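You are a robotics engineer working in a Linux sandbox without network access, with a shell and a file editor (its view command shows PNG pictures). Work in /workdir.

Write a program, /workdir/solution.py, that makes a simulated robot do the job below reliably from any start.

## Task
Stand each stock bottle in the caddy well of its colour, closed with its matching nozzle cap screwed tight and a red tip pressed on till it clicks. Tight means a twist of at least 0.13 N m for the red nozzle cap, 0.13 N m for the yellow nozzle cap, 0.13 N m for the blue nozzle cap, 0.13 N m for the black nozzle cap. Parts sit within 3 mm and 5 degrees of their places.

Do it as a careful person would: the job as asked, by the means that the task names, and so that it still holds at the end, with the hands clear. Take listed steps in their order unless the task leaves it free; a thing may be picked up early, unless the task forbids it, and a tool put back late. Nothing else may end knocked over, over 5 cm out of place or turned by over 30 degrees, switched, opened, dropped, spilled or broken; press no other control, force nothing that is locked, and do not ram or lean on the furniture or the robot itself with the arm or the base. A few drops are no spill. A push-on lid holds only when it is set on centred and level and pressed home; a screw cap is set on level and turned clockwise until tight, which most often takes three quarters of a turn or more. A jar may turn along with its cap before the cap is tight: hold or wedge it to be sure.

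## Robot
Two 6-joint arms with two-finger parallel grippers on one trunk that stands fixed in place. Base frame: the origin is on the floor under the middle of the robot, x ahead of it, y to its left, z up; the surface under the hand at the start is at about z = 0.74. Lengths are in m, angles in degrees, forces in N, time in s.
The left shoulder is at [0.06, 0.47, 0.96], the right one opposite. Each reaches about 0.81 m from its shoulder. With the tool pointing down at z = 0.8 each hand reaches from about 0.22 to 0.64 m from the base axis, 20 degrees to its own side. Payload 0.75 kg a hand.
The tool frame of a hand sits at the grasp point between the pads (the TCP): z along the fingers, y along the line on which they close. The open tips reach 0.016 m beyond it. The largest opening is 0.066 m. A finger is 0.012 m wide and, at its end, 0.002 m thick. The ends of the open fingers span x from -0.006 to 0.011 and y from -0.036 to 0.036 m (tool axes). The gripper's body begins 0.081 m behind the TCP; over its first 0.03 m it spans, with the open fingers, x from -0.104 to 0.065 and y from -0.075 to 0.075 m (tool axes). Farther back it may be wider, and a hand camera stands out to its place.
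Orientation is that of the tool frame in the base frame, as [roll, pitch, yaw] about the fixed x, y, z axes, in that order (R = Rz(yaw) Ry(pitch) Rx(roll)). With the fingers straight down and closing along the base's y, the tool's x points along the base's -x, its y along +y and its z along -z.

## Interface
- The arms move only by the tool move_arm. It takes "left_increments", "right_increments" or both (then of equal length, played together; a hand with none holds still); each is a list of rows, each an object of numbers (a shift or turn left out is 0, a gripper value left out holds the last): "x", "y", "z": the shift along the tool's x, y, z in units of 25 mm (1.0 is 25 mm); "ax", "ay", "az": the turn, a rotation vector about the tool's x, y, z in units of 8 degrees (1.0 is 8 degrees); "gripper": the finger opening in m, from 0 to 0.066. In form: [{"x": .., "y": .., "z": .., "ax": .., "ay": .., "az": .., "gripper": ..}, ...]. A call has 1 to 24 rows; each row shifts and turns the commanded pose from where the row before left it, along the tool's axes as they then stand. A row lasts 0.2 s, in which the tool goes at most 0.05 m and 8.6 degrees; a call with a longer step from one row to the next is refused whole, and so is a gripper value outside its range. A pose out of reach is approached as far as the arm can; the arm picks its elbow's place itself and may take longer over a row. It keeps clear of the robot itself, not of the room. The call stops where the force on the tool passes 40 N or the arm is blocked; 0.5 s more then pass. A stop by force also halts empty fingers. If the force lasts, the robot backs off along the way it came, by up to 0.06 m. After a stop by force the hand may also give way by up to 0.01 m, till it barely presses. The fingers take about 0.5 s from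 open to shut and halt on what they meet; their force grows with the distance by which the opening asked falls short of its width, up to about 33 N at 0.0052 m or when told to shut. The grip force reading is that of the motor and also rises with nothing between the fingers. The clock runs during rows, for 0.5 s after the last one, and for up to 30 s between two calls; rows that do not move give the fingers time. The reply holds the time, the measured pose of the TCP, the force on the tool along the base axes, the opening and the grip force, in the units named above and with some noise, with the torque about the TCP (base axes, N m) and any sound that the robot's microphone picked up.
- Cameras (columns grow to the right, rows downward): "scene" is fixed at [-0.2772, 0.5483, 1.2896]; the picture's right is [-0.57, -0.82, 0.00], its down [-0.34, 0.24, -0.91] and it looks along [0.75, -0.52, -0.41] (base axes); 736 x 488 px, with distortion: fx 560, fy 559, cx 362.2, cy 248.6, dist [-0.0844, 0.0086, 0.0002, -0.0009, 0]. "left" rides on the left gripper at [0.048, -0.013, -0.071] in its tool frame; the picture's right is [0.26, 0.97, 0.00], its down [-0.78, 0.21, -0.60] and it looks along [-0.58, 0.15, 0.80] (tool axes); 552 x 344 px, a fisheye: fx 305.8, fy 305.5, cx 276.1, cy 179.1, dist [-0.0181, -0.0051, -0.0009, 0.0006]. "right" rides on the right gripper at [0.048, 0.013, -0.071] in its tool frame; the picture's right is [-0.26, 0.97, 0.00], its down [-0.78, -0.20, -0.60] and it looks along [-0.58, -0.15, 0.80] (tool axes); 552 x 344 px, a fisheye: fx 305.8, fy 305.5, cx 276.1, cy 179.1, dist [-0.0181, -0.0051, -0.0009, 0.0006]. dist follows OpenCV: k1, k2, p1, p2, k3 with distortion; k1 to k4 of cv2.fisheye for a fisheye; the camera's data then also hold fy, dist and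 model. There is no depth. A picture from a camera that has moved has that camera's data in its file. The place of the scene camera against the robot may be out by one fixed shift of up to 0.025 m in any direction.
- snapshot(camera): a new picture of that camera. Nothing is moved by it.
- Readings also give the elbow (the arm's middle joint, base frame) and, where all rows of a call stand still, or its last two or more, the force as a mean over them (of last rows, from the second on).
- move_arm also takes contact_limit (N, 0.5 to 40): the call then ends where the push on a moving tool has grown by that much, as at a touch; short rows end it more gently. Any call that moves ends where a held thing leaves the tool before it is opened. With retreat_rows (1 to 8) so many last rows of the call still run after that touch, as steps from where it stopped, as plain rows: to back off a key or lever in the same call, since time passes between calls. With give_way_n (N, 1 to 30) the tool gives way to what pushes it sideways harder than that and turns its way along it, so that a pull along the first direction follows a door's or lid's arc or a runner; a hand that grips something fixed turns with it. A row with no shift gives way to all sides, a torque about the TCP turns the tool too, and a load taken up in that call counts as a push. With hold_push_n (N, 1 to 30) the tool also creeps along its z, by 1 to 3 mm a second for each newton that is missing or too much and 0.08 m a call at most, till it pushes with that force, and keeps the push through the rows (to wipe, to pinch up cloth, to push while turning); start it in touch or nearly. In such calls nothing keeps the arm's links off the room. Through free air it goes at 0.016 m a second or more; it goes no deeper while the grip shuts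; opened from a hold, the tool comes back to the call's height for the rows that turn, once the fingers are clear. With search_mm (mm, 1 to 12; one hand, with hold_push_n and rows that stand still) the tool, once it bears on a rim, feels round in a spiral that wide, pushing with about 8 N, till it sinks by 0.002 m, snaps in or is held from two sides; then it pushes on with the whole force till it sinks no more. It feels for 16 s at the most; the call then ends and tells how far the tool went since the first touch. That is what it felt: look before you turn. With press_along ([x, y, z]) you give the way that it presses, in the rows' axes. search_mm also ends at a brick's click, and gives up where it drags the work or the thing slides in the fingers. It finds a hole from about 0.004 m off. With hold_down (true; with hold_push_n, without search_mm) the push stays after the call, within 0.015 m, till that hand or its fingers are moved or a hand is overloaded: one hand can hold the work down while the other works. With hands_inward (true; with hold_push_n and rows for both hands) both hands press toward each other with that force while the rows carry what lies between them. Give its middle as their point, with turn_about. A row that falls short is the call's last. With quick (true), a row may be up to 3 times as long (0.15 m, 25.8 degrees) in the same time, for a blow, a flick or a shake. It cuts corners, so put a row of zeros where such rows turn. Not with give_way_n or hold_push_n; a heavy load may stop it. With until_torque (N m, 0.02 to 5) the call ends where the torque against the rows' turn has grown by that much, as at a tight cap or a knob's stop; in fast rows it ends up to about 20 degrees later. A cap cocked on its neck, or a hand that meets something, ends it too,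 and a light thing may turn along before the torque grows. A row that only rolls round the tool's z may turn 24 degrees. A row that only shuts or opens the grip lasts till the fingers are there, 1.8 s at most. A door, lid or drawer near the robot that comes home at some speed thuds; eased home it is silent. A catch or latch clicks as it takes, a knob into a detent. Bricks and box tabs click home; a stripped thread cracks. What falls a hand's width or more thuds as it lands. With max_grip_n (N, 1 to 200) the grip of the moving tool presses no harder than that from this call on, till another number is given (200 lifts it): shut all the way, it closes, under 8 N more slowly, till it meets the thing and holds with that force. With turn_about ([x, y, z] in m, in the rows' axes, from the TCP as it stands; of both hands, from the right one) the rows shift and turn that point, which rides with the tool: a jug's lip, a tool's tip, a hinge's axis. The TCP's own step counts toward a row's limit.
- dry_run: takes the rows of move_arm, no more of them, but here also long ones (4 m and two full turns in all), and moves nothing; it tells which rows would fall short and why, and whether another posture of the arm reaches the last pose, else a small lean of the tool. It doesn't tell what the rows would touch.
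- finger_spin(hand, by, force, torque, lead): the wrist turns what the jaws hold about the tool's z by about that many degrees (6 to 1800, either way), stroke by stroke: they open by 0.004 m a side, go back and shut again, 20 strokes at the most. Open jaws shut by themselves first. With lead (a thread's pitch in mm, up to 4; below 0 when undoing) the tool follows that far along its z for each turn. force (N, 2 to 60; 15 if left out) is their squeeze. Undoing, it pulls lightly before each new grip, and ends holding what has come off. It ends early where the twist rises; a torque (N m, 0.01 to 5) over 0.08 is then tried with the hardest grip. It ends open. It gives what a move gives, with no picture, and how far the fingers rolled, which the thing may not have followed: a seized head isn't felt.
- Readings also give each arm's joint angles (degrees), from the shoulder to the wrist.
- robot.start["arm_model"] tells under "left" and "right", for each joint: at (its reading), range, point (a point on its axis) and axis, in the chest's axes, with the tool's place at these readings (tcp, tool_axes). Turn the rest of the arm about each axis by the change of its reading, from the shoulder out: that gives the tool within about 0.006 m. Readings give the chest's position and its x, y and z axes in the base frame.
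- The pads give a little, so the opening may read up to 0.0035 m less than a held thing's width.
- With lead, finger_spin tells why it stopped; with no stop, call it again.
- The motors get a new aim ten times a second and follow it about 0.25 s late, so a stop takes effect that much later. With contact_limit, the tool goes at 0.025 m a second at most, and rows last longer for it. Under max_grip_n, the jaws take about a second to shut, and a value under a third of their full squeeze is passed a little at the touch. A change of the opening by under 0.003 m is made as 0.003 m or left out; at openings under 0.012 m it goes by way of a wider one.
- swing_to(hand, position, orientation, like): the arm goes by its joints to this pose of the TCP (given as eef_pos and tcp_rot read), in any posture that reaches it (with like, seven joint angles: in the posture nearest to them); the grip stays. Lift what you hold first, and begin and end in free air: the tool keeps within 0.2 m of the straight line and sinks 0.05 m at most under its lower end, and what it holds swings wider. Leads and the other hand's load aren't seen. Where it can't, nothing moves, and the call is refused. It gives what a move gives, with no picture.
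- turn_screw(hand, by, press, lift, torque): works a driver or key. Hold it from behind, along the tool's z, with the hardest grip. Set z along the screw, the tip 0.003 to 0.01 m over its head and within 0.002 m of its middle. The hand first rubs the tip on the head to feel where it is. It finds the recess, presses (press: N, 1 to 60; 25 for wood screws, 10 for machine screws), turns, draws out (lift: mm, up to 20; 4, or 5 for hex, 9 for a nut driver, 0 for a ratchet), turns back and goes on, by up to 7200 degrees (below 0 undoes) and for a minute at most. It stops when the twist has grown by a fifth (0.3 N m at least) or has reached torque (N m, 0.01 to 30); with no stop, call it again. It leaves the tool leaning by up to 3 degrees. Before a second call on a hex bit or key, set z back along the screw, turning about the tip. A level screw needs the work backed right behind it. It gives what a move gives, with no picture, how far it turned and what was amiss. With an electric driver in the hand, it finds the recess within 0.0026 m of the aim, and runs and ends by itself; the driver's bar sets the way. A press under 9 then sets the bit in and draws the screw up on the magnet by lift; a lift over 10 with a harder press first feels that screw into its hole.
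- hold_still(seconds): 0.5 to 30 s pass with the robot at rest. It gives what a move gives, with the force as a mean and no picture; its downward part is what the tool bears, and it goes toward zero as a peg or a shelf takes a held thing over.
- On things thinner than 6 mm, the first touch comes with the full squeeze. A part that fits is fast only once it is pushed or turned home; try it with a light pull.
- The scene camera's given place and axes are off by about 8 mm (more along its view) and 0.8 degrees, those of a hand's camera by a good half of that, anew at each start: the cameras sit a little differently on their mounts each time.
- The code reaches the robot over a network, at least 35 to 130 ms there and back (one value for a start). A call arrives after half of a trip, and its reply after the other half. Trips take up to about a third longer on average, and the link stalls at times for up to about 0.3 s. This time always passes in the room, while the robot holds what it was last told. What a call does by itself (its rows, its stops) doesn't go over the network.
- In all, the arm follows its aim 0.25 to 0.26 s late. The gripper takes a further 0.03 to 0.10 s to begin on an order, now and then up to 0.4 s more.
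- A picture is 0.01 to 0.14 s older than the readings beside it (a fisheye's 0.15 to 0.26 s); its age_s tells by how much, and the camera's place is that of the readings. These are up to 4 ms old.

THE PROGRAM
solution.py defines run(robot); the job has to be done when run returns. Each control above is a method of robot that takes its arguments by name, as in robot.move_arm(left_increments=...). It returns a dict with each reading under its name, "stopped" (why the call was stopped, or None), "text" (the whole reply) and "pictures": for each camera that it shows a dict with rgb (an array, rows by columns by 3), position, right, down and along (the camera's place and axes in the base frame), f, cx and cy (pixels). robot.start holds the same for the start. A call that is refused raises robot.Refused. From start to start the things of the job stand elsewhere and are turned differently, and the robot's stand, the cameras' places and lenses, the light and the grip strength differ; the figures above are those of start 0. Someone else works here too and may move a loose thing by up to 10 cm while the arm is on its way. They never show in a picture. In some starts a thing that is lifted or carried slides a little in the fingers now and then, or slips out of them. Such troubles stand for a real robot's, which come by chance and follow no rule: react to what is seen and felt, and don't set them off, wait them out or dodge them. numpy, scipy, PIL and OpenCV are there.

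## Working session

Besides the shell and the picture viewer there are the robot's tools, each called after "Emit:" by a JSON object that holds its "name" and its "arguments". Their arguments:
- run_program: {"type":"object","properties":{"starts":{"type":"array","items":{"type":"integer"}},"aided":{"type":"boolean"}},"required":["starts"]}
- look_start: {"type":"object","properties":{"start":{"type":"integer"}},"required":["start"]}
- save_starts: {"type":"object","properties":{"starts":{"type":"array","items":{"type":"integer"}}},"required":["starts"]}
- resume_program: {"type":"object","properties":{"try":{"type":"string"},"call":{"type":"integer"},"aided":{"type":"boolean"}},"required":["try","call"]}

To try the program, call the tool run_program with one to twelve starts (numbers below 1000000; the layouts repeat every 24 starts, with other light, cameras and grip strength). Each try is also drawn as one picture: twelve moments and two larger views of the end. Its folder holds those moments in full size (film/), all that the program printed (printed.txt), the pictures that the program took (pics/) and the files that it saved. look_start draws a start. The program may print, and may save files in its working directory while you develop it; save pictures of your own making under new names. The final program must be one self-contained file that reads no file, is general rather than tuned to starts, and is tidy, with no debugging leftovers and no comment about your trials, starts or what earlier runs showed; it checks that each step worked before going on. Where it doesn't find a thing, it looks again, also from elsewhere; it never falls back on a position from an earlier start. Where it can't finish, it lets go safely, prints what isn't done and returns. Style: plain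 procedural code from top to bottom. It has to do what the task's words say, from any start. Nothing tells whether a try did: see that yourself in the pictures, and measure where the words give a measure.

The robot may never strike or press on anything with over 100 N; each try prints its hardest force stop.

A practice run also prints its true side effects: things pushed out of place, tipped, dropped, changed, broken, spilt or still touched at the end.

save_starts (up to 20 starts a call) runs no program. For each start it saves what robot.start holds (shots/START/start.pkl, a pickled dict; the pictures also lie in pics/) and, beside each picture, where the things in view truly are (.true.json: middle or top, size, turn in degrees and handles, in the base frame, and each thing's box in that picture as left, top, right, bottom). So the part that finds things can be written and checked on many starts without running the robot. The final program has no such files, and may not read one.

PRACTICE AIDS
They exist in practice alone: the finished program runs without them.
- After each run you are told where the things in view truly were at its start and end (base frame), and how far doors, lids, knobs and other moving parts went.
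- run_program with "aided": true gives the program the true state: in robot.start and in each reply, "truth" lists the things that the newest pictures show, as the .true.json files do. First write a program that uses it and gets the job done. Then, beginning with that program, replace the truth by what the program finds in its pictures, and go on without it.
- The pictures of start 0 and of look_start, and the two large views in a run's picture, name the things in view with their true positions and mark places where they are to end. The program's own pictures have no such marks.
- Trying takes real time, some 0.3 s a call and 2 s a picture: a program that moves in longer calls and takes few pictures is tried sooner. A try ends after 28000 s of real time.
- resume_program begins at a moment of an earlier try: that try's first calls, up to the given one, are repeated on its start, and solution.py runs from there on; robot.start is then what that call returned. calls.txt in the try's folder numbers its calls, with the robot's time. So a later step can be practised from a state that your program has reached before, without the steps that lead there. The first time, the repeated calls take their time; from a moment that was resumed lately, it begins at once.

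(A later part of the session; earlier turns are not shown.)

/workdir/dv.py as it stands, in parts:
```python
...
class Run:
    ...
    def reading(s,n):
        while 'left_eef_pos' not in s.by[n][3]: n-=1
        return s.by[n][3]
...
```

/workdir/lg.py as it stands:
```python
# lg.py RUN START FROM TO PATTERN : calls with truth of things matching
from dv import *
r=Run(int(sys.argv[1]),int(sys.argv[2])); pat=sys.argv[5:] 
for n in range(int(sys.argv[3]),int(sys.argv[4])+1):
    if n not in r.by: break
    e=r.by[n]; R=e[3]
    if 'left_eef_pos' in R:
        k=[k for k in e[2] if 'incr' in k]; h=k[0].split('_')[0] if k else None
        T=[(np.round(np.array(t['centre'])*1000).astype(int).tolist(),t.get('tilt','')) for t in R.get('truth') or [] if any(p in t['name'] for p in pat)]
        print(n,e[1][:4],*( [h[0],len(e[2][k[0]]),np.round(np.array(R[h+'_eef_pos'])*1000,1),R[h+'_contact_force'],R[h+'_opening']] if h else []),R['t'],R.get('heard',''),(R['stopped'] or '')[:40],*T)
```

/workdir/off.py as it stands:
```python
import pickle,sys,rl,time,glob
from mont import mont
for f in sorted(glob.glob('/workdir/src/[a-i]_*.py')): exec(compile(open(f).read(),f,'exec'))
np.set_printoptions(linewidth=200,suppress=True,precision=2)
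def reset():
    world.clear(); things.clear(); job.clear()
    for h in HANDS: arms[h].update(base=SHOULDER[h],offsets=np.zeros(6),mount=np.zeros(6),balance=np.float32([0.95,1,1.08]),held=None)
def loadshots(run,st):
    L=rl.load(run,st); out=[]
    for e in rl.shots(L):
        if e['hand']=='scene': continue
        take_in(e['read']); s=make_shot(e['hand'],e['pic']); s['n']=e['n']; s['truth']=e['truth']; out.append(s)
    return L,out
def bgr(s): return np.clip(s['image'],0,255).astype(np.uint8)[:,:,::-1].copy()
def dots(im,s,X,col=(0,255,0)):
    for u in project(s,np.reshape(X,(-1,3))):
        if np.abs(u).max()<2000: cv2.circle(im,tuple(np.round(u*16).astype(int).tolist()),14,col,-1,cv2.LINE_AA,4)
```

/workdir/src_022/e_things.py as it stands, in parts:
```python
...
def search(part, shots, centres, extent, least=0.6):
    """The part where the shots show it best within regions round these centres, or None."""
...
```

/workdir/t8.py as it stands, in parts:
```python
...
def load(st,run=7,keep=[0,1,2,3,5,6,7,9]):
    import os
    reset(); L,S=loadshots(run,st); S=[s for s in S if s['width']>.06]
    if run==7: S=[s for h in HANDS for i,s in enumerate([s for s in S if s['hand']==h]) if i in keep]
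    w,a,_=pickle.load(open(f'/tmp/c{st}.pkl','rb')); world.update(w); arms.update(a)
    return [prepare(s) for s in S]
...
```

```bash
cd /workdir; cp -r src src_024; for s in 191 170 181 193 196 197 199 203 204 206 209 211; do echo == $s; grep -E '!!|SLID|UNSETTLED|ABSENT' runs/024_start$s/trace.txt | cut -c1-170; done; grep -B32 -A40 'has jammed' runs/024_start181/trace.txt | cut -c1-170
```

```text
== 191
446 900 .... !! the blue cap is not where it was 
602 1211 ...  SLID red tip [597, 601] [3.4 1.9 4.2] 0
== 170
243 499 .... !! the red bottle has slipped out of the fingers 
320 662 ....  SLID blue bottle [315, 319] [-0.8  0.5 -6.9] 1
610 1242 ... !! the red bottle has slipped out of the fingers 
680 1395 .. !! the red bottle has slipped out of the fingers 
== 181
384 772 ... !! the black bottle has slipped out of the fingers 
579 1162 ... !! the blue cap has jammed on the neck 
647 1317 .... !! the blue cap is not where it was 
986 1981 ...  UNSETTLED [1.7 1.  1.2] F[2.3 0.9 9.3] o22.6  
999 2006 ...  SLID red tip [994, 998] [-2.   4.8 -0.7] 3
== 193
348 687 ... !! the fingers have missed the red tip 
755 1491 ...  UNSETTLED [ 0.2  0.2 -2.1] F[ 0.9 -2.6  0.8] o22.6  
== 196
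== 197
== 199
384 774 ...  UNSETTLED [ 2.6 -0.9  1.1] F[-2.9 -5.5  5. ] o22.2  
== 203
== 204
91 199 .... !! the yellow cap is not where it was 
== 206
616 1244 .... !! the yellow bottle has slipped out of the fingers 
841 1699 ...  SLID yellow bottle [836, 840] [-0.8 -5.6 -1.9] 3
== 209
653 1307 ....  SLID blue bottle [648, 652] [-1.2  3.7 -3.5] 1
== 211
269 533 .... !! the blue cap is not where it was 
541 1096 ...  bear (2, 5, 5) e [1.7 3.4 3.2] 0.9 F[1.9 2.  9.5] o37.1  
541 1096 ... let_go right
544 1101 .. grasp blue bottle2
550 1116 ...  fit blue bottle [550] d [ 4.7 -0.8 -0.1] 0.1 m0.68 a0.58 c0.59
550 1116 ...  fit blue bottle [550] d [-1.7 -1.2 -0.1] 0.0 m0.67 a0.61 c0.59
550 1116 ...  fit blue bottle [550] d [ 1.2 -6.8 -0.1] 0.1 m0.68 a0.57 c0.59
550 1116 ...  fit blue bottle [550] d [ 7.7 -6.5 -0.1] 0.1 m0.71 a0.53 c0.59
550 1116 ...  fit blue bottle [550] d [11.2 -0.4 -0.1] 0.1 m0.71 a0.53 c0.59
550 1116 ...  fit blue bottle [550] d [ 8.4  5.1 -0.1] 0.1 m0.68 a0.59 c0.59
550 1116 ...  fit blue bottle [550] d [ 1.8  4.8 -0.1] 0.1 m0.66 a0.61 c0.59
550 1116 ...  fit blue bottle [550] d [-1.4 -1.4  0. ] 0.0 m0.31 a0.19 c0.64
550 1116 ...  fit blue bottle [550] d [-3.3 -0.9  0. ] 0.0 m0.36 a0.19 c0.31
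550 1116 ...  fit blue bottle [550] d [-1.7 -4.3 -0. ] 0.0 m0.35 a0.17 c0.63
550 1116 ...  fit blue bottle [550] d [-1.6 -2.6 -0. ] 0.0 m0.29 a0.20 c0.60
550 1116 ...  fit blue bottle [550] d [ 5.  -4.9 -0. ] 0.1 m0.48 a0.33 c0.56
550 1116 ...  fit blue bottle [550] d [ 7.6 -0.9 -0. ] 0.0 m0.43 a0.38 c0.58
550 1116 ...  fit blue bottle [550] d [ 2.4 -0.7 -0. ] 0.0 m0.20 a0.09 c0.05
550 1116 ...  fit blue bottle [550] d [ 3.9 -1.9 -0. ] 0.0 m0.23 a0.12 c0.18
550 1116 ...  fit blue bottle [550] d [-0.2  1.7 -0. ] 0.0 m0.24 a0.09 c0.18
550 1116 ...  fit blue bottle [550] d [ 3.2  1.  -0. ] 0.0 m0.22 a0.08 c0.09
550 1116 ...  fit blue bottle [550] d [1.8 1.5 0. ] 0.0 m0.44 a0.30 c0.51
550 1116 ...  fit blue bottle [550] d [-7.3  6.   0. ] 0.0 m0.66 a0.61 c0.59
554 1119 ...  fit blue bottle [554] d [-2.6  2.2 -0.1] 0.0 m0.92 a0.83 c0.60
559 1126 ...  shut left [89. -85. 4.0 65] cost 0.5 e [-2.1  1.8 -0.8] F[-3.9  4.8  3.7] o49.6   32.4
559 1126 .. screw_tight blue cap6
564 1136 ...  fit blue cap [564] d [ 3.5  3.7 -0. ] 0.0 m0.80 a0.67 c0.74
570 1143 ...  bear (2.5, 5) e [-0.5 -0.3  1.2] 0.2 F[ 0.7 -0.7  8.2] o38.3  
571 1150 ...  spin 110 turned 109 T 0.0 e [ 13.  -17.8   3.2] F[-1.1 -1.3  2.4] o38.6 stopped in row 14 (right h
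572 1151 ...  spin 4 turned 112 T 0.31 e [ 13.7 -16.5   3.7] F[ 1.5 -8.4 15.7] o38.3  
575 1154 ...  twist 0.26
576 1158 ...  spin -120 turned -8 T -0.05 e [1.2 1.6 5.1] F[ 0.9  1.6 -1.5] o38.3  
576 1158 ... let_go right
579 1162 ... !! the blue cap has jammed on the neck 
579 1162 . free_hands
582 1171 .. let_go left
586 1182 . survey
642 1296 .  caddy [590, 594, 597, 600, 603, 606, 609, 612, 618, 622, 625, 628, 631, 634, 637, 640] [-0.7 -1.6 -1.2] 0.97
642 1296 .  fit red bottle [625, 597, 640, 612, 631, 603, 618, 590] d [-0.1 -0.4 -0.4] 0.5 m0.94 a0.79 c0.57
642 1296 .  fit red tip [625, 597, 640, 612, 631, 603, 618, 590] d [-1.6 -0.7  0.3] 0.0 m0.95 a0.72 c0.45
642 1296 .  fit black bottle [625, 637, 622, 634, 628, 612, 618, 640] d [-1.8  0.3 -0.3] 0.3 m0.95 a0.78 c0.42
642 1296 .  fit red tip [637, 622, 628, 618, 631, 600] d [-0.9  0.5 -0.2] 0.1 m0.97 a0.87 c0.76
642 1296 . take_stock
642 1296 .  stock missing []
642 1296 . close_bottle blue bottle2
642 1296 .. set_cap_on blue bottle2 blue cap6
642 1296 ... grasp blue cap6
647 1317 ....  fit blue cap [647] d [ 1.1 -4.  -0.1] 4.0 m0.42 a0.31 c0.56
647 1317 ....  fit blue cap [647] d [-6.  -3.1  0. ] 1.7 m0.41 a0.28 c0.56
647 1317 ....  fit blue cap [647] d [-2.2  1.2 -0.2] 2.5 m0.52 a0.28 c0.65
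647 1317 ....  fit blue cap [647] d [ 3.8  2.6 -0.2] 1.8 m0.50 a0.28 c0.60
647 1317 ....  fit blue cap [647] d [-0.7 -1.2  0. ] 0.2 m0.24 a0.16 c0.23
647 1317 ....  fit blue cap [647] d [ 4.5  1.8 -0.2] 3.8 m0.40 a0.31 c0.56
647 1317 ....  fit blue cap [647] d [-2.4  0.7  0.1] 0.5 m0.37 a0.26 c0.51
647 1317 ....  fit blue cap [647] d [-0.3 -4.9  0.2] 1.6 m0.16 a0.10 c0.15
647 1317 ....  fit blue cap [647] d [-2.6  4.6 -0.2] 2.6 m0.43 a0.26 c0.38
647 1317 ....  fit blue cap [647] d [-0.7 -2.3 -0. ] 1.0 m0.38 a0.25 c0.49
647 1317 ....  fit blue cap [647] d [ 1.4 -5.   0.1] 4.3 m0.55 a0.28 c0.58
647 1317 ....  fit blue cap [647] d [-0.5 -2.4  0.1] 0.7 m0.40 a0.22 c0.38
647 1317 ....  fit blue cap [647] d [ 0.4  1.3 -0.1] 0.3 m0.30 a0.18 c0.24
647 1317 ....  fit blue cap [647] d [-2.8 -1.5  0.1] 0.0 m0.30 a0.17 c0.10
647 1317 ....  fit blue cap [647] d [ 0.6 -2.5  0.1] 1.4 m0.20 a0.13 c0.17
647 1317 ....  fit blue cap [647] d [-0.8  2.5 -0.1] 5.7 m0.26 a0.20 c0.23
647 1317 ....  fit blue cap [647] d [ 0.1  2.5 -0.1] 0.3 m0.23 a0.11 c0.17
647 1317 ....  fit blue cap [647] d [-0.7  5.  -0.2] 3.6 m0.31 a0.19 c0.27
647 1317 ....  fit blue cap [647] d [-0.4 -0.2  0. ] 1.7 m0.22 a0.12 c0.16
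647 1317 ....  fit blue cap [647] d [ 1.1 -1.3  0. ] 5.5 m0.36 a0.18 c0.34
647 1317 ....  fit blue cap [647] d [-3.8 -4.3  0. ] 5.5 m0.45 a0.29 c0.30
647 1317 ....  fit blue cap [647] d [-2.2 -2.3  0. ] 4.2 m0.39 a0.19 c0.19
647 1317 ....  fit blue cap [647] d [-1.5  2.4 -0. ] 3.1 m0.39 a0.24 c0.51
647 1317 ....  fit blue cap [647] d [-0.2  0.6 -0. ] 9.7 m0.35 a0.25 c0.44
647 1317 ....  fit blue cap [647] d [-3.6  5.7  0. ] 7.8 m0.38 a0.26 c0.42
647 1317 ....  fit blue cap [647] d [-0.9  0.5  0. ] 9.7 m0.47 a0.28 c0.31
647 1317 ....  fit blue cap [647] d [ 0.3  2.  -0. ] 11.6 m0.21 a0.14 c0.15
```

```bash
cd /workdir; awk '$1>=505 && $1<=545 || $1>=647 && $1<=770' runs/024_start181/trace.txt | grep -v ' fit ' | cut -c1-260; ./py lg.py 24 181 519 585 'blue' | cut -c1-220; cat t38.py
```

```text
506 1028 ....  grip blue bottle [501] (array([ 0.9,  0.1, -1.1]), np.float64(0.9))
509 1036 ....  near e [ 0.2  0.6 -0.4] 0.3 F[-2.3  4.3 -2.4] o49.9  
510 1037 ....  bear (1, 2.5, 2.5) e [-0.6 -2.3  3.1] 0.6 F[ 0.8 -1.8  4.9] o49.9  
510 1037 .... let_go left
513 1042 .. set_cap_on blue bottle2 blue cap6
513 1042 ... grasp blue cap6
521 1057 ....  shut right [7. 0. 10.0 54] cost 1.7 e [-1.4 -0.  -0.8] F[-0.3 -0.8  2.8] o37.4   32.6
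522 1060 ... aim right blue bottle2
525 1066 .... side_shots right
530 1077 ....  grip blue cap [525] (array([ 1.6, -0.7,  3.2]), np.float64(3.4))
530 1077 ....  line_up held [ 0.5  0.3 -0.8] base [-2.  -3.8  2.7] side [-1.4 -1.8  0.6] True [122, 122, 126, 130, 124, 128, 67, 35, 27, 103, 124, 126, 125, 123, 124, 122, 125, 130]
534 1086 ...  near e [-0.5 -0.1 -0.2] 0.2 F[-4.3 -4.1 -1.9] o37.1  
535 1089 ...  bear (2, 5, 5) e [0.5 1.9 3.3] 0.6 F[0.9 2.  9.2] o37.1  
540 1094 ...  near e [ 1.1 -0.3 -0. ] 0.2 F[ 0.9  0.9 -2.2] o37.1  
541 1096 ...  bear (2, 5, 5) e [1.7 3.4 3.2] 0.9 F[1.9 2.  9.5] o37.1  
541 1096 ... let_go right
544 1101 .. grasp blue bottle2
647 1317 .... !! the blue cap is not where it was 
647 1317 . free_hands
650 1331 . survey
706 1445 .  caddy [654, 658, 661, 664, 667, 670, 673, 676, 682, 686, 689, 692, 695, 698, 701, 704] [0.  0.1 0.1] 0.97
706 1445 . take_stock
706 1445 .  stock missing []
706 1445 . close_bottle blue bottle2
706 1445 .. set_cap_on blue bottle2 blue cap6
706 1445 ... grasp blue cap6
715 1467 ....  shut right [7. -90. 10.0 54] cost 7.8 e [ 2.2 -0.1  1.2] F[-1.5 -3.7  1.9] o37.7   33.2
716 1469 ... aim right blue bottle2
720 1481 .... side_shots right
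725 1492 ....  grip blue cap [720] (array([ 0.1,  0.6, -1.6]), np.float64(0.1))
725 1492 ....  line_up held [ 0. -0.  0.] base [ 0.  -1.3 -0.2] side [-0.4 -1.9 -0.2] True [168, 168, 168, 168, 169, 167, 167, 168, 168, 167, 167, 168, 168, 168, 168, 168, 168, 168]
731 1504 ...  near e [0.5 0.5 1.1] 0.2 F[-1.1 -1.9  0.1] o37.7  
732 1507 ...  bear (2, 5, 5) e [-0.2  0.9 -0.3] 0.2 F[-0.4 -1.3  7.9] o37.7  
732 1507 ... let_go right
735 1511 .. grasp blue bottle2
744 1530 ...  shut left [89. -85. 4.0 65] cost -0.3 e [ 2.8 -0.6 -0.1] F[-2.6  5.   3.5] o49.3   34.0
744 1530 .. screw_tight blue cap6
755 1546 ...  bear (2.5, 5) e [-0.   0.5 -0.6] 0.1 F[1.7 2.1 8.4] o37.4  
756 1549 ...  spin 110 turned 110 T 0.1 e [-0.5 -1.2 -0.5] F[ 2.  -0.7  9.3] o37.4  
757 1553 ...  spin 110 turned 219 T 0.08 e [-1.8 -0.1 -0.5] F[-0.5 -1.9  6.8] o37.4  
758 1556 ...  spin 95 turned 315 T 0.12 e [-1.2  0.1 -0.9] F[ 2.6  1.7 11.7] o37.4  
770 1577 ...  bear (2.5, 5) e [ 1.3  0.3 -0.1] 0.4 F[ 2.6  2.2 11.7] o37.1  
519 move r 2 [ 303.8 -348.7  783.7] [1.1, 0.2, 1.6] 0.0536 1054.4   ([387, -64, 830], 0) ([301, -350, 757], 0) ([672, -604, 772], '')
520 move r 7 [ 304.3 -350.4  757.9] [-0.6, 1.1, 1.6] 0.0536 1056.4   ([387, -64, 830], 0) ([301, -350, 757], 0) ([672, -604, 772], '')
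521 move r 1 [ 303.8 -351.   757.3] [-0.3, -0.8, 2.8] 0.0374 1057.4   ([387, -64, 830], 0) ([300, -349, 757], 0) ([672, -604, 772], '')
522 move r 8 [ 301.6 -350.   801.2] [0.1, 0.2, -2.7] 0.0374 1059.7   ([387, -64, 830], 0) ([299, -351, 800], 1) ([672, -604, 772], '')
523 move r 21 [389.5 -63.1 953.1] [-4.9, -4.5, -0.4] 0.0371 1064.6   ([387, -64, 830], 0) ([391, -61, 943], 1)
524 hold 1065.7   ([387, -64, 830], 0) ([391, -60, 943], 1)
526 move l 1 [ 235.3  428.9 1075.5] [0.3, -1.0, 0.8] 0.065 1066.8   ([387, -64, 830], 0) ([391, -60, 943], 1)
527 move l 18 [297.2  10.8 996.8] [-0.3, 4.2, 1.1] 0.065 1071.1   ([387, -64, 830], 0) ([391, -60, 943], 1)
528 hold 1072.2   ([387, -64, 830], 0) ([391, -60, 943], 1)
530 move l 18 [ 236.8  426.4 1076.7] [1.9, -2.3, 0.9] 0.065 1076.7   ([387, -64, 830], 0) ([391, -59, 943], 1)
531 move r 2 [384.8 -66.7 948.1] [5.3, 5.0, 1.0] 0.0371 1083.4   ([387, -64, 830], 0) ([386, -64, 938], 3)
532 move r 1 [383.7 -65.5 941. ] [1.2, 1.6, 0.4] 0.0371 1084.2   ([387, -64, 830], 0) ([385, -63, 931], 3)
533 move r 2 [383.8 -65.8 942.3] [-2.9, -3.9, -0.1] 0.0371 1085.3   ([387, -64, 830], 0) ([385, -63, 932], 3)
534 move r 2 [384.  -65.8 943.1] [-4.3, -4.1, -1.9] 0.0371 1086.3   ([387, -64, 830], 0) ([385, -63, 933], 3)
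535 move r 10 [385.2 -63.8 937.1] [0.9, 2.0, 9.2] 0.0371 1089.0   ([387, -64, 830], 0) ([386, -61, 927], 1)
536 move r 1 [384.7 -66.4 947.1] [0.1, 0.0, -2.2] 0.0371 1089.8   ([387, -64, 830], 0) ([386, -63, 937], 1)
537 move r 1 [385.5 -64.7 945.7] [-4.0, -3.2, -0.3] 0.0371 1090.6   ([387, -64, 830], 0) ([387, -62, 936], 1)
538 move r 2 [387.1 -65.9 941.2] [-1.5, -1.7, -0.2] 0.0371 1091.6   ([387, -64, 830], 0) ([388, -63, 931], 1)
539 move r 2 [385.7 -67.8 941.4] [1.3, 1.5, -2.0] 0.0371 1092.7   ([387, -64, 830], 0) ([387, -65, 931], 2)
540 move r 2 [387.1 -66.  943.3] [0.9, 0.9, -2.2] 0.0371 1093.7   ([387, -64, 830], 0) ([388, -63, 933], 1)
541 move r 10 [387.9 -62.3 936.9] [1.9, 2.0, 9.5] 0.0371 1096.3   ([387, -64, 830], 0) ([389, -59, 927], 2)
542 move r 2 [387.9 -62.1 937.2] [-2.5, -4.0, 1.5] 0.0371 1097.3   ([387, -64, 830], 0) ([389, -59, 927], 2)
543 move r 1 [387.9 -60.5 937.2] [-1.6, -2.5, 0.0] 0.0542 1098.4   ([387, -64, 830], 0) ([393, -55, 920], 30)
544 move r 8 [384.9 -62.9 987.2] [0.4, 2.1, -2.6] 0.0542 1100.6   ([387, -64, 830], 0) ([393, -55, 920], 30)
545 move r 16 [ 235.7 -407.7 1083.8] [1.9, 0.5, 2.4] 0.0542 1104.5   ([387, -64, 830], 0) ([393, -55, 920], 30)
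546 move l 1 [ 234.8  427.2 1075.4] [0.5, -0.5, 0.4] 0.065 1105.3   ([387, -64, 830], 0) ([393, -55, 920], 30)
547 move l 24 [ 387.7   56.6 1138. ] [0.8, 0.0, 2.8] 0.065 1111.2   ([387, -64, 830], 0) ([393, -55, 920], 30)
548 move l 16 [346.3 -35.2 844.9] [-0.5, 3.8, 2.9] 0.065 1115.0   ([387, -64, 830], 0) ([393, -55, 920], 30)
549 hold 1116.1   ([387, -64, 830], 0) ([393, -55, 920], 30)
551 move l 1 [346.4 -35.4 844.4] [-0.8, 3.3, 1.9] 0.065 1117.5   ([387, -64, 830], 0) ([393, -55, 920], 30)
552 move l 1 [360.9 -31.1 841.2] [-1.9, 3.5, 2.0] 0.065 1118.3   ([387, -64, 830], 0) ([393, -55, 920], 30)
553 hold 1119.4   ([387, -64, 830], 0) ([393, -55, 920], 30)
555 move l 1 [357.5 -36.5 839.9] [-1.8, 2.8, 2.4] 0.065 1120.4   ([387, -64, 830], 0) ([393, -55, 920], 30)
556 move l 2 [358.1 -37.8 841.2] [-1.7, 2.4, 1.9] 0.065 1121.5   ([387, -64, 830], 0) ([393, -55, 920], 30)
557 move l 9 [377.  -68.2 837.4] [-2.5, 4.4, 2.2] 0.065 1123.9   ([387, -64, 830], 0) ([393, -55, 920], 30)
558 move l 2 [377.8 -69.7 836.8] [-1.8, 3.6, 2.9] 0.065 1124.9   ([387, -64, 830], 0) ([393, -55, 920], 30)
559 move l 1 [377.7 -69.9 837. ] [-3.9, 4.8, 3.7] 0.0496 1126.4   ([387, -64, 830], 0) ([393, -54, 920], 30)
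560 move r 1 [ 234.3 -409.1 1082.8] [0.8, 0.1, 0.5] 0.0542 1127.3   ([387, -64, 830], 0) ([393, -54, 920], 30)
561 move r 24 [ 389.4 -168.8 1033.7] [-3.8, -3.0, -2.0] 0.0542 1132.8   ([387, -65, 830], 0) ([394, -55, 920], 30)
562 move r 9 [385.5 -68.4 970.1] [-3.8, -4.6, -1.9] 0.0542 1135.2   ([387, -65, 830], 0) ([394, -55, 920], 30)
563 hold 1136.3   ([387, -65, 830], 0) ([394, -55, 920], 30)
565 move r 1 [389.3 -61.8 940.5] [1.2, -0.2, 1.1] 0.0542 1137.3   ([387, -65, 830], 0) ([394, -55, 920], 30)
566 move r 2 [388.9 -62.2 929.2] [1.4, 0.5, 2.0] 0.0542 1138.3   ([387, -65, 830], 0) ([394, -55, 920], 30)
567 move r 2 [389.5 -62.2 929.1] [2.7, 3.3, -1.6] 0.0542 1139.3   ([387, -65, 830], 0) ([394, -55, 920], 30)
568 move r 2 [388.8 -63.  931.7] [2.4, 1.6, -1.0] 0.0542 1140.3   ([387, -65, 830], 0) ([394, -55, 920], 30)
569 move r 1 [389.  -63.2 932.5] [3.0, 1.0, 0.0] 0.0383 1141.9   ([387, -65, 830], 0) ([393, -55, 920], 30)
570 move r 2 [388.5 -63.  931.9] [0.7, -0.7, 8.2] 0.0383 1142.9   ([387, -65, 830], 0) ([393, -55, 920], 30)
571 move r 14 [401.9 -80.3 932.5] [-1.1, -1.3, 2.4] 0.0386 1149.8  stopped in row 14 (right hand): the torq ([389, -64, 830], 1) ([407, -81, 921], 34)
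572 move r 1 [402.6 -79.  932.9] [1.5, -8.4, 15.7] 0.0383 1150.6   ([390, -63, 830], 2) ([408, -80, 921], 34)
573 hold 1151.7   ([390, -63, 830], 2) ([408, -79, 921], 34)
574 hold 1152.8   ([390, -62, 830], 2) ([407, -78, 921], 35)
575 hold 1153.9   ([391, -62, 830], 2) ([406, -78, 921], 35)
576 move r 16 [390.3 -61.1 935.9] [0.9, 1.6, -1.5] 0.0383 1157.8   ([389, -63, 830], 1) ([395, -52, 924], 33)
577 move r 2 [390.  -60.8 936.6] [3.4, 4.0, -0.7] 0.0383 1158.8   ([389, -63, 830], 1) ([394, -52, 924], 33)
578 move r 1 [391.2 -60.1 936.7] [3.7, 6.3, 0.6] 0.0545 1159.6   ([389, -63, 830], 1) ([394, -52, 921], 30)
579 move r 8 [387.4 -62.9 980.3] [0.3, 0.9, -2.2] 0.0545 1161.8   ([389, -63, 830], 1) ([394, -52, 921], 30)
580 move r 2 [ 387.4  -63.4 1015.9] [-4.7, -5.4, -2.1] 0.0545 1162.9   ([389, -63, 830], 1) ([394, -52, 921], 30)
581 move r 24 [ 316.6 -332.8 1105.7] [2.4, 1.5, 2.9] 0.0545 1168.3   ([389, -64, 830], 1) ([394, -52, 921], 30)
582 move r 11 [ 234.5 -409.1 1082.1] [2.2, 1.0, 1.7] 0.0545 1171.2   ([389, -64, 830], 1) ([395, -52, 921], 30)
583 move l 1 [379.6 -68.9 836.4] [0.0, 0.5, -0.3] 0.0647 1172.2   ([389, -65, 830], 0) ([415, -24, 863], 106)
584 move l 8 [356.7 -31.8 847.7] [1.8, -4.3, -3.5] 0.0647 1174.4   ([389, -65, 830], 0) ([287, -36, 753], 130)
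585 move l 11 [ 358.8  -29.  1002.3] [-0.1, -0.2, -2.8] 0.0647 1177.2   ([389, -65, 830], 0) ([298, -63, 752], 130)
from dv import *
r=Run(int(sys.argv[1]),int(sys.argv[2])); ims=[]
for n in map(int,sys.argv[3:]):
    (h,p),=r.by[n][3]['pictures'].items(); ims.append(cv2.imdecode(p['rgb'],1))
mont(ims,2,'v/a.png',1.1,labels=sys.argv[3:])
```

```bash
cd /workdir; cat > t56.py <<'E'
import re,glob,numpy as np
Z=[];C=[];W=[];T=[];B=[]
for f in sorted(glob.glob('runs/01[89]_start*/trace.txt')+glob.glob('runs/02[124]_start*/trace.txt')):
    L=open(f).read().split('\n'); tag=f[5:17]
    for i,l in enumerate(L):
        m=re.search(r'bear \(2, 5, 5\) e \[(.*?)\]',l)
        if m:
            e=np.array(m.group(1).split(),float); Z.append((e[2],tag,l.split()[0],np.hypot(*e[:2]).round(1),'let_go' in L[i+1]))
        m=re.search(r'fit \w+ cap \[\d+\] d \[(.*?)\] \S+ m(\S+)',l)
        if m and 'screw_tight' in L[i-1]: C.append((round(np.hypot(*np.array(m.group(1).split(),float)[:2]),1),float(m.group(2)),tag,l.split()[0]))
        m=re.search(r'bear \(2.5, 5\) e .* o(\S+)',l)
        if m: W.append(float(m.group(1)))
        m=re.search(r'bear \(\) e \[(.*?)\].* o(1\d\.\d)',l)
        if m:
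            e=np.array(m.group(1).split(),float); T.append((e[2],tag,l.split()[0],'near' not in L[i+1] and 'aim' not in L[i+1]))
z=np.array([x[0] for x in Z]); print(len(z),np.histogram(z,np.arange(-4,9,.5))); print([x for x in sorted(Z) if x[0]>1.4])
print(np.percentile([c[0] for c in C],[50,90,99]),sorted(C)[-10:]); print(np.unique(W,return_counts=True))
z=np.array([x[0] for x in T]); print(np.histogram(z,np.arange(0,18,1)))
E
./py t56.py
```

```text
226 (array([ 0,  0,  1,  0,  0,  7, 27, 53, 29, 43, 25, 12,  2,  5,  5,  5,  6,
        2,  0,  3,  1,  0,  0,  0,  0]), array([-4. , -3.5, -3. , -2.5, -2. , -1.5, -1. , -0.5,  0. ,  0.5,  1. ,
        1.5,  2. ,  2.5,  3. ,  3.5,  4. ,  4.5,  5. ,  5.5,  6. ,  6.5,
        7. ,  7.5,  8. ,  8.5]))
[(np.float64(1.5), '021_start157', '103', np.float64(1.7), True), (np.float64(1.6), '021_start149', '514', np.float64(1.2), True), (np.float64(1.6), '022_start160', '333', np.float64(1.4), True), (np.float64(1.6), '024_start193', '696', np.float64(1.1), True), (np.float64(1.6), '024_start203', '673', np.float64(0.5), True), (np.float64(1.7), '018_start121', '278', np.float64(0.8), True), (np.float64(1.7), '019_start120', '108', np.float64(1.9), True), (np.float64(1.7), '019_start132', '648', np.float64(1.7), True), (np.float64(1.7), '024_start203', '292', np.float64(2.0), True), (np.float64(1.8), '022_start176', '115', np.float64(1.3), True), (np.float64(1.9), '019_start134', '440', np.float64(1.5), True), (np.float64(1.9), '022_start190', '449', np.float64(1.1), True), (np.float64(2.0), '019_start122', '284', np.float64(1.7), True), (np.float64(2.4), '024_start204', '354', np.float64(1.6), True), (np.float64(2.5), '018_start115', '515', np.float64(1.7), True), (np.float64(2.7), '019_start123', '480', np.float64(1.8), True), (np.float64(2.9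), '019_start129', '120', np.float64(1.2), True), (np.float64(2.9), '021_start157', '703', np.float64(1.1), True), (np.float64(2.9), '024_start199', '497', np.float64(2.0), True), (np.float64(3.2), '021_start122', '111', np.float64(0.6), True), (np.float64(3.2), '024_start181', '541', np.float64(3.8), True), (np.float64(3.2), '024_start211', '351', np.float64(2.1), True), (np.float64(3.3), '024_start181', '535', np.float64(2.0), False), (np.float64(3.4), '021_start154', '302', np.float64(2.2), False), (np.float64(3.6), '019_start123', '477', np.float64(3.1), False), (np.float64(3.7), '019_start129', '288', np.float64(1.9), False), (np.float64(3.8), '019_start132', '641', np.float64(1.6), False), (np.float64(3.8), '024_start204', '712', np.float64(1.1), False), (np.float64(3.9), '018_start106', '283', np.float64(2.6), False), (np.float64(4.0), '019_start129', '106', np.float64(1.3), False), (np.float64(4.0), '021_start148', '625', np.float64(2.3), False), (np.float64(4.1), '019_start127', '107', np.float64(1.4), False), (np.float64(4.1), '024_start181', '915', np.float64(1.7), False), (np.float64(4.2), '022_start178', '472', np.float64(2.3), False), (np.float64(4.4), '021_start122', '105', np.float64(2.6), False), (np.float64(4.6), '019_start129', '113', np.float64(3.2), False), (np.float64(4.8), '021_start159', '266', np.float64(2.7), False), (np.float64(5.6), '021_start122', '545', np.float64(1.6), False), (np.float64(5.7), '021_start122', '541', np.float64(2.5), False), (np.float64(5.9), '019_start128', '105', np.float64(0.7), False), (np.float64(6.3), '021_start122', '533', np.float64(2.5), False)]
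[2.1 3.3 5.1] [(np.float64(4.1), 0.87, '022_start176', '864'), (np.float64(4.1), 0.92, '019_start140', '296'), (np.float64(4.4), 0.64, '022_start170', '116'), (np.float64(4.8), 0.92, '022_start176', '405'), (np.float64(4.9), 0.92, '019_start120', '725'), (np.float64(5.0), 0.92, '019_start140', '784'), (np.float64(5.1), 0.78, '022_start190', '123'), (np.float64(5.1), 0.8, '024_start181', '564'), (np.float64(5.1), 0.92, '021_start162', '636'), (np.float64(5.7), 0.41, '019_start122', '821')]
(array([36.7, 36.8, 37. , 37.1, 37.2, 37.3, 37.4, 37.5, 37.6, 37.7, 37.8,
       38.3, 38.5]), array([  2,   1,  27,  53,  80,  15, 106,  30,  43,  51,   2,   1,   1]))
(array([ 0,  1,  8, 53, 73, 48, 19,  4,  1,  0,  0,  0,  0,  0,  3, 15, 21]), array([ 0,  1,  2,  3,  4,  5,  6,  7,  8,  9, 10, 11, 12, 13, 14, 15, 16,
       17]))
```

```bash
cd /workdir; cat > t57.py <<'E'
from dv import *
import re,glob
out=[]
for f in sorted(glob.glob('runs/01[89]_start*/trace.txt')+glob.glob('runs/02[124]_start*/trace.txt')):
    L=open(f).read().split('\n'); run,st=int(f[5:8]),int(f.split('start')[1].split('/')[0]); r=Run(run,st); col=None
    for i,l in enumerate(L):
        m=re.search(r'aim \w+ (\w+) bottle',l)
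        if m: col=m.group(1)
        m=re.search(r'bear \(2, 5, 5\) e \[(.*?)\]',l)
        if m:
            e=np.array(m.group(1).split(),float); n=int(l.split()[0])
            def rel(n):
                T={t['name']:t for t in r.reading(n).get('truth') or []}
                try: c,b=T[col+' nozzle cap'],T[col+' stock bottle']
                except KeyError: return np.full(4,np.nan)
                return np.r_[(np.array(c['centre'])-b['centre'])*1000,c['tilt']]
            lu=[x for x in L[:i] if 'line_up' in x][-1]
            out.append((run,st,n,e,rel(n-1),rel(n),rel(n+3),'let_go' in L[i+1],int(lu.split()[0]),lu))
pickle.dump(out,open('/tmp/capstats.pkl','wb'))
E
./py t57.py; cat > /tmp/q.py <<'E'
import pickle,numpy as np
np.set_printoptions(precision=1,suppress=True,linewidth=200)
O=pickle.load(open('/tmp/capstats.pkl','rb'))
for o in sorted(O,key=lambda o:o[3][2]):
    if o[3][2]>1.8: print(*o[:8])
G=[o for o in O if o[3][2]<=1.8]; print(np.nanmean([o[4] for o in G],0),np.nanstd([o[4] for o in G],0),np.nanmean([o[5] for o in G],0),np.nanstd([o[5] for o in G],0)); print(np.unique([round(o[5][2]) for o in G if np.isfinite(o[5][2])],return_counts=True))
E
./py /tmp/q.py
```

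```text
19 134 440 [-0.9  1.2  1.9] [-1. -1. 99.  2.] [ 1.  1. 93.  1.] [ 0.  0. 92.  0.] True
22 190 449 [1.1 0.2 1.9] [ -2.  -1. 100.   1.] [ 0.  0. 92.  0.] [ 0.  0. 92.  0.] True
19 122 284 [ 1.4 -0.9  2. ] [ -1.   0. 101.   1.] [ 0.  0. 92.  0.] [ 0.  0. 92.  0.] True
24 204 354 [1.4 0.8 2.4] [ -1.   2. 101.   1.] [ 1.  3. 95.  5.] [ 0.  0. 92.  0.] True
18 115 515 [0.9 1.5 2.5] [ -1.   0. 100.   1.] [-1.  0. 92.  0.] [ 0.  0. 92.  0.] True
19 123 480 [1.7 0.6 2.7] [  1.   2. 103.   2.] [ 2.  2. 96.  4.] [ 0.  0. 92.  0.] True
19 129 120 [0.5 1.1 2.9] [  0.   2. 103.   1.] [ 1.  4. 96.  4.] [ 0.  0. 92.  0.] True
21 157 703 [-0.4  1.   2.9] [ -1.   2. 103.   2.] [-2.  2. 97.  2.] [ 0.  0. 92.  0.] True
24 199 497 [1.5 1.3 2.9] [  0.   1. 102.   1.] [ 2.  3. 96.  4.] [ 0.  0. 92.  0.] True
21 122 111 [0.4 0.4 3.2] [  2.   1. 102.   3.] [ 2.  1. 96.  3.] [ 0.  0. 92.  0.] True
24 181 541 [1.7 3.4 3.2] [  1.   1. 103.   1.] [ 2.  5. 97.  2.] [ 6.  9. 90. 30.] True
24 211 351 [-1.   1.8  3.2] [ -1.   1. 101.   3.] [-2.  3. 96.  3.] [-3.  4. 95. 10.] True
24 181 535 [0.5 1.9 3.3] [ -2.   1. 103.   3.] [-1.  3. 97.  1.] [  1.   1. 101.   1.] False
21 154 302 [1.6 1.5 3.4] [  0.   2. 102.   1.] [ 3.  4. 96.  4.] [  1.   1. 104.   5.] False
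19 123 477 [1.4 2.8 3.6] [ -1.   1. 102.   1.] [ 0.  4. 97.  1.] [ 2.  2. 96.  4.] False
19 129 288 [-0.8  1.7  3.7] [ -1.   1. 103.   1.] [-1.  3. 97.  1.] [  1.   1. 104.   1.] False
19 132 641 [1.  1.3 3.8] [  0.   0. 103.   1.] [ 1.  3. 97.  3.] [  3.   2. 103.   3.] False
24 204 712 [-0.3  1.1  3.8] [  1.   1. 103.   1.] [ 0.  3. 97.  2.] [  3.   2. 104.   3.] False
18 106 283 [1.8 1.9 3.9] [  0.   1. 101.   1.] [ 2.  3. 96.  4.] [  2.   1. 102.   5.] False
19 129 106 [-1.1  0.7  4. ] [ -2.   0. 101.   1.] [-2.  1. 97.  1.] [  0.   0. 101.   1.] False
21 148 625 [1.2 2.  4. ] [  0.   0. 102.   1.] [ 1.  3. 97.  2.] [  2.   0. 100.   3.] False
19 127 107 [-0.3  1.4  4.1] [  0.   1. 102.   2.] [-2.  3. 97.  1.] [  2.   0. 102.   2.] False
24 181 915 [0.1 1.7 4.1] [ -2.   1. 102.   2.] [-1.  3. 97.  1.] [ -1.   1. 100.   2.] False
22 178 472 [0.8 2.2 4.2] [  0.   1. 103.   1.] [ 0.  3. 97.  1.] [  3.   1. 103.   1.] False
21 122 105 [1.7 2.  4.4] [  1.   1. 102.   1.] [ 2.  3. 97.  2.] [  2.   0. 100.   3.] False
19 129 113 [0.5 3.2 4.6] [  0.   0. 102.   1.] [ 1.  4. 98.  1.] [ -1.   2. 102.   1.] False
21 159 266 [1.5 2.2 4.8] [ -2.   0. 101.   1.] [ 0.  3. 97.  0.] [  0.   1. 102.   0.] False
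21 122 545 [0.8 1.4 5.6] [ -1.   0. 101.   1.] [ 0.  2. 97.  1.] [ -2.   3. 100.   2.] False
21 122 541 [ 2.5 -0.2  5.7] [  0.  -1. 101.   1.] [ 3. -1. 97.  1.] [ -1.   0. 101.   1.] False
19 128 105 [0.7 0.1 5.9] [ -1.  -2. 101.   1.] [-2. -3. 97.  1.] [  0.  -2. 101.   1.] False
21 122 533 [0.1 2.5 6.3] [ -2.   1. 102.   1.] [-1.  2. 98.  1.] [  1.  -1. 100.   1.] False
[ -0.3   0.5 101.7   1.3] [1.1 1.  1.1 1. ] [-0.   0.  92.3  0.9] [1.  1.1 0.7 1.6]
(array([92, 93, 94, 95, 97]), array([144,  44,   3,   3,   1]))
```

```bash
cd /workdir; for s in 170 181 206 193; do grep -v ' fit ' runs/024_start$s/trace.txt | grep -B4 -A1 -E '!!.*(slipped|missed)' | cut -c1-150; done; ./py lg.py 24 170 240 247 'red stock' | cut -c1-200;  ./py lg.py 24 170 607 614 'red stock' | cut -c1-200; ./py lg.py 24 170 677 684 'red stock' | cut -c1-200; ./py lg.py 24 181 381 388 'black stock' | cut -c1-200; ./py lg.py 24 206 613 620 'yellow stock' | cut -c1-200
```

```text
232 476 .. bring_to_station red bottle0
232 476 ... grasp red bottle0
241 494 ....  shut left [128. -20. 6.0 65] cost 0.3 e [ 1.1  0.4 -1. ] F[-2.3  0.8  0.9] o49.5   33.0
242 496 ... set_down left
243 499 .... !! the red bottle has slipped out of the fingers 
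243 499 . free_hands
--
599 1218 .. lay_handier red tip11
599 1218 .. grasp red bottle0
608 1237 ...  shut left [110. -40. 6.0 65] cost 0.5 e [ 1.8 -2.2  0.7] F[-2.7  4.6  2.6] o49.9   33.6
609 1240 .. aim left red bottle0
610 1242 ... !! the red bottle has slipped out of the fingers 
610 1242 . free_hands
--
670 1365 . stand_in_well red bottle0
670 1365 .. lay_handier red tip11
670 1365 .. grasp red bottle0
679 1392 ...  shut left [69. -55. 6.0 65] cost 1.4 e [-0.6  1.   0.9] F[ 3.6 -5.1  0.6] o49.5   33.3
680 1395 .. !! the red bottle has slipped out of the fingers 
680 1395 . free_hands
374 754 . stand_in_well black bottle3
374 754 .. grasp black bottle3
382 768 ...  shut right [130. -20. 6.0 65] cost 0.3 e [0.5 1.9 0.3] F[-2.4 -1.8  3.2] o49.6   32.9
383 770 .. aim right black bottle3
384 772 ... !! the black bottle has slipped out of the fingers 
384 772 . free_hands
606 1223 .. bring_to_station yellow bottle1
606 1223 ... grasp yellow bottle1
614 1238 ....  shut left [69. -69. 6.0 65] cost 1.2 e [-1.  -1.8  0.1] F[1.  0.1 1.9] o50.0   32.5
615 1241 ... set_down left
616 1244 .... !! the yellow bottle has slipped out of the fingers 
616 1244 . free_hands
331 651 .. let_go left
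333 654 . press_tip_on blue bottle2
333 654 .. grasp red tip9
346 684 ... let_go left
348 687 ... !! the fingers have missed the red tip 
348 687 . free_hands
240 move l 8 [511.9 290.2 883.7] [-4.5, 0.5, 1.1] 0.0659 492.6   ([512, 295, 830], 0)
241 move l 1 [512.2 290.3 883.8] [-2.3, 0.8, 0.9] 0.0495 494.1   ([512, 295, 830], 0)
242 move l 8 [511.6 292.3 924.3] [0.0, 0.1, -5.4] 0.0495 496.3   ([510, 296, 870], 1)
243 move l 24 [ 512.2  295.9 1115.5] [-0.6, 0.7, -1.4] 0.0 499.3 thud stopped in row 9 (left hand): the held t ([503, 401, 766], 90)
244 move l 1 [ 512.2  295.9 1115.5] [-0.7, -0.2, -0.9] 0.0647 500.7   ([503, 401, 766], 90)
245 move l 8 [ 499.6  300.  1151.2] [-1.3, -0.4, -2.4] 0.0647 502.9   ([503, 401, 766], 90)
246 move l 12 [ 243.5  423.9 1079.3] [1.5, -2.0, 1.8] 0.0647 505.9   ([503, 401, 766], 90)
247 move l 1 [ 243.3  424.1 1079.2] [1.1, -0.8, 2.1] 0.0647 506.7   ([503, 401, 766], 90)
607 move l 2 [306.3 -73.1 850.1] [-3.5, 5.1, 0.9] 0.0651 1235.4   ([313, -70, 821], 0)
608 move l 1 [306.2 -73.2 850.2] [-2.7, 4.6, 2.6] 0.0499 1236.9   ([313, -70, 821], 0)
609 move l 8 [305.2 -72.7 892.4] [-0.7, 0.9, -4.0] 0.0484 1239.7   ([311, -68, 822], 1)
610 move l 17 [369.2 -35.1 922.9] [0.5, -0.3, -0.2] 0.0 1241.7 thud stopped in row 5 (left hand): the held t ([368, -8, 774], 90)
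611 move l 1 [369.7 -35.2 922.6] [0.3, 1.0, -0.3] 0.0651 1242.9   ([368, -8, 774], 90)
612 move l 8 [376.4  -6.8 947.8] [4.6, -5.2, 0.1] 0.0651 1245.2   ([368, -8, 774], 90)
613 move l 6 [ 376.9   -4.7 1000.4] [-0.8, -1.3, -2.9] 0.0651 1247.0   ([368, -8, 774], 90)
614 move l 19 [ 244.   423.1 1081.4] [2.0, -2.0, 1.4] 0.0651 1251.5   ([368, -8, 774], 90)
677 move l 2 [359.6 -15.5 770.6] [4.6, -4.4, -2.6] 0.0651 1390.2   ([368, -8, 774], 90)
678 move l 2 [358.  -13.5 771.5] [4.6, -4.1, -3.3] 0.0651 1391.2   ([368, -8, 774], 90)
679 move l 1 [358.2 -13.4 771.8] [3.6, -5.1, 0.6] 0.0495 1392.4   ([366, -8, 774], 90)
680 move l 8 [358.6 -12.4 812.1] [-1.9, -0.5, -0.5] 0.0 1395.0  stopped in row 7 (left hand): the held t ([365, -6, 774], 90)
681 move l 1 [358.4 -12.3 812.1] [-1.5, 0.6, -0.3] 0.0651 1396.2   ([365, -6, 774], 90)
682 move l 8 [365.6  10.7 842.4] [4.2, -4.5, -2.4] 0.0651 1398.4   ([365, -6, 774], 90)
683 move l 11 [ 369.8   11.8 1003.1] [-1.0, -0.2, -2.5] 0.0651 1401.2   ([365, -6, 774], 90)
684 move l 16 [ 242.9  423.9 1078.1] [1.7, -1.5, 2.3] 0.0651 1405.1   ([365, -6, 774], 90)
381 move r 2 [388.5 -69.3 888.7] [-3.8, -4.3, -0.4] 0.065 766.6   ([386, -66, 830], 0)
382 move r 1 [388.9 -69.3 888.8] [-2.4, -1.8, 3.2] 0.0496 768.1   ([386, -65, 830], 0)
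383 move r 8 [387.7 -70.7 926.1] [0.6, 1.0, -5.1] 0.0496 770.3   ([385, -68, 867], 1)
384 move r 14 [393.4 -75.9 989.7] [0.9, 0.9, -1.1] 0.0 771.9  stopped in row 4 (right hand): the held  ([386, -71, 830], 0)
385 move r 1 [392.5 -76.6 990.3] [-2.7, -2.0, 0.3] 0.0644 773.1   ([386, -71, 830], 0)
386 move r 8 [ 382.2  -86.9 1022. ] [0.9, 0.3, -1.6] 0.0644 775.4   ([386, -71, 830], 0)
387 move r 15 [ 235.3 -409.7 1082.7] [2.4, 0.1, 1.0] 0.0644 779.1   ([386, -71, 830], 0)
388 move l 1 [ 235.5  428.5 1076.6] [0.8, 0.3, 0.0] 0.0647 779.9   ([386, -71, 830], 0)
613 move l 8 [339.3 417.4 773.1] [-0.3, 0.8, 1.3] 0.0659 1237.0   ([334, 419, 766], 90)
614 move l 1 [339.7 417.  773.1] [1.0, 0.1, 1.9] 0.05 1238.5   ([333, 419, 765], 90)
615 move l 8 [335.7 415.5 816.7] [-0.3, 0.1, -5.5] 0.05 1240.8   ([329, 419, 808], 90)
616 move l 24 [346.7 408.6 937.1] [-1.7, -0.1, 0.3] 0.0 1243.5 thud stopped in row 8 (left hand): the held t ([351, 414, 766], 90)
617 move l 1 [347.1 408.6 937.2] [-0.1, -0.8, -0.1] 0.0651 1244.7   ([351, 414, 766], 90)
618 move l 8 [342.8 420.6 977.8] [0.0, -0.6, -2.1] 0.0651 1246.9   ([351, 414, 766], 90)
619 move l 2 [ 340.6  420.9 1016.1] [0.6, -0.7, -1.9] 0.0651 1248.1   ([351, 414, 766], 90)
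620 move l 16 [ 240.3  409.8 1081.3] [1.6, 0.3, -0.5] 0.0651 1252.0   ([351, 414, 766], 90)
```

```bash
cd /workdir; cat > t58.py <<'E'
from dv import *
import re,glob
D={}
for f in sorted(glob.glob('runs/01[89]_start*/trace.txt')+glob.glob('runs/02[124]_start*/trace.txt')):
    L=open(f).read().split('\n'); run,st=int(f[5:8]),int(f.split('start')[1].split('/')[0]); r=Run(run,st)
    for i,l in enumerate(L):
        m=re.search(r'shut (\w+) .* o(\S+)',l)
        if m and 'screw_tight' not in L[i+1]:
            n=int(l.split()[0]); h=m.group(1); w=float(m.group(2)); k='tip' if w<20 else 'cap' if w<42 else 'bottle'
            w2=r.reading(n+1)[h+'_opening']*1000; D.setdefault(k,[]).append((round(w2-w,1),run,st,n))
for k,v in D.items(): print(k,len(v),np.percentile([x[0] for x in v],[2,10,50,90,98]),sorted(v)[:10])
E
./py t58.py; awk '$1>=333 && $1<=348' runs/024_start193/trace.txt | cut -c1-170;  ./py lg.py 24 193 338 348 'tip' | cut -c1-220
```

```text
bottle 431 [0. 0. 0. 0. 0.] [(-49.5, 24, 170, 679), (-12.8, 22, 181, 917), (-12.5, 22, 181, 735), (-10.0, 22, 191, 62), (-1.5, 24, 170, 608), (-0.6, 21, 160, 237), (-0.2, 21, 165, 295), (0.0, 18, 106, 66), (0.0, 18, 106, 198), (0.0, 18, 106, 246)]
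cap 209 [0. 0. 0. 0. 0.] [(-0.2, 22, 190, 92), (0.0, 18, 106, 90), (0.0, 18, 106, 269), (0.0, 18, 106, 445), (0.0, 18, 106, 619), (-0.0, 18, 113, 97), (0.0, 18, 113, 281), (-0.0, 18, 113, 463), (0.0, 18, 113, 677), (0.0, 18, 115, 89)]
tip 212 [-0.1  0.   0.   0.   0. ] [(-0.3, 19, 128, 165), (-0.3, 21, 165, 580), (-0.2, 22, 160, 733), (-0.2, 22, 190, 514), (-0.1, 19, 142, 396), (-0.1, 21, 162, 171), (0.0, 18, 106, 173), (0.0, 18, 106, 353), (0.0, 18, 106, 521), (0.0, 18, 106, 706)]
333 654 . press_tip_on blue bottle2
333 654 .. grasp red tip9
339 676 ...  fit red tip [339] d [ 0.5 -0.3  0. ] 2.9 m0.92 a0.81 c0.92
339 676 ...  fit red tip [339] d [0.2 0.8 0. ] 3.6 m0.62 a0.55 c0.78
339 676 ...  fit red tip [339] d [-6.5  0.8  0. ] 6.1 m0.66 a0.53 c0.78
339 676 ...  fit red tip [339] d [-3.  -5.2  0. ] 6.0 m0.66 a0.52 c0.78
339 676 ...  fit red tip [339] d [ 3.3 -5.2  0. ] 0.5 m0.67 a0.56 c0.78
339 676 ...  fit red tip [339] d [6.8 0.8 0. ] 0.2 m0.64 a0.55 c0.78
339 676 ...  fit red tip [339] d [3.3 6.8 0. ] 0.8 m0.67 a0.55 c0.78
339 676 ...  fit red tip [339] d [-3.   6.9  0. ] 5.6 m0.66 a0.55 c0.77
339 676 ...  fit red tip [339] d [0.6 1.7 0. ] 1.4 m0.39 a0.18 c-0.26
339 676 ...  fit red tip [339] d [ 1.8 -0.2  0. ] 1.3 m0.31 a0.14 c-0.26
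339 676 ...  fit red tip [339] d [-1.5  0.9 -0. ] 1.9 m0.05 a0.05 c0.00
339 676 ...  fit red tip [339] d [-2.4  3.  -0. ] 4.3 m0.46 a0.32 c0.25
339 676 ...  fit red tip [339] d [1.6 2.3 0. ] 19.6 m0.49 a0.36 c0.33
339 676 ...  fit red tip [339] d [ 1.8 -0.3  0. ] 2.0 m0.46 a0.19 c-0.02
339 676 ...  fit red tip [339] d [ 2.2 -0.7  0. ] 0.1 m0.52 a0.24 c-0.23
339 676 ...  fit red tip [339] d [0.2 1.9 0. ] 2.4 m0.40 a0.18 c-0.17
339 676 ...  fit red tip [339] d [-0.3 -0.2 -0. ] 0.6 m0.27 a0.13 c-0.13
339 676 ...  fit red tip [339] d [1.4 8.  0. ] 1.9 m0.29 a0.21 c0.24
339 676 ...  fit red tip [339] d [-6.   6.1 -0. ] 3.5 m0.27 a0.21 c0.24
339 676 ...  fit red tip [339] d [-0.2 -0.1 -0. ] 2.9 m0.17 a0.08 c-0.04
346 684 ... let_go left
348 687 ... !! the fingers have missed the red tip 
348 687 . free_hands
338 hold 676.0   ([310, -31, 755], 93) ([284, 104, 746], 93) ([338, 26, 755], 91) ([525, -123, 938], 0)
340 move l 6 [299.8 -39.5 772.9] [0.3, -2.4, 0.7] 0.0222 678.1   ([310, -31, 755], 93) ([284, 104, 746], 93) ([338, 26, 755], 91) ([525, -123, 938], 0)
341 move l 2 [300.2 -39.6 774.8] [3.3, -8.3, -2.1] 0.0222 679.1   ([310, -31, 755], 93) ([284, 104, 746], 93) ([338, 26, 755], 91) ([525, -123, 938], 0)
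342 move l 2 [302.9 -37.3 768.8] [-0.5, 1.1, 2.4] 0.0222 680.2   ([310, -31, 755], 93) ([284, 104, 746], 93) ([338, 26, 755], 91) ([525, -123, 938], 0)
343 move l 2 [303.7 -38.4 767.3] [-2.0, 7.7, 2.2] 0.0222 681.2   ([310, -31, 755], 93) ([284, 104, 746], 93) ([338, 26, 755], 91) ([525, -123, 938], 0)
344 move l 2 [303.3 -37.4 767.2] [2.5, -9.4, -2.5] 0.0222 682.2   ([310, -31, 755], 93) ([284, 104, 746], 93) ([338, 26, 755], 91) ([525, -123, 938], 0)
345 move l 2 [302.9 -38.6 769.1] [1.0, -5.5, -1.7] 0.0222 683.2   ([310, -31, 755], 93) ([284, 104, 746], 93) ([338, 26, 755], 91) ([525, -123, 938], 0)
346 move l 1 [303.8 -40.  772.6] [2.6, -3.9, -2.0] 0.0096 684.1   ([311, -32, 756], 93) ([284, 104, 746], 93) ([338, 26, 755], 91) ([525, -123, 938], 0)
347 move l 1 [303.7 -40.1 772.8] [0.8, -3.3, -2.2] 0.0218 685.1   ([312, -32, 755], 93) ([284, 104, 746], 93) ([338, 26, 755], 91) ([525, -123, 938], 0)
348 move l 8 [283.4 -46.7 807.2] [0.0, -0.5, -3.3] 0.0218 687.3   ([312, -32, 755], 93) ([284, 104, 746], 93) ([338, 26, 755], 91) ([525, -123, 938], 0)
```

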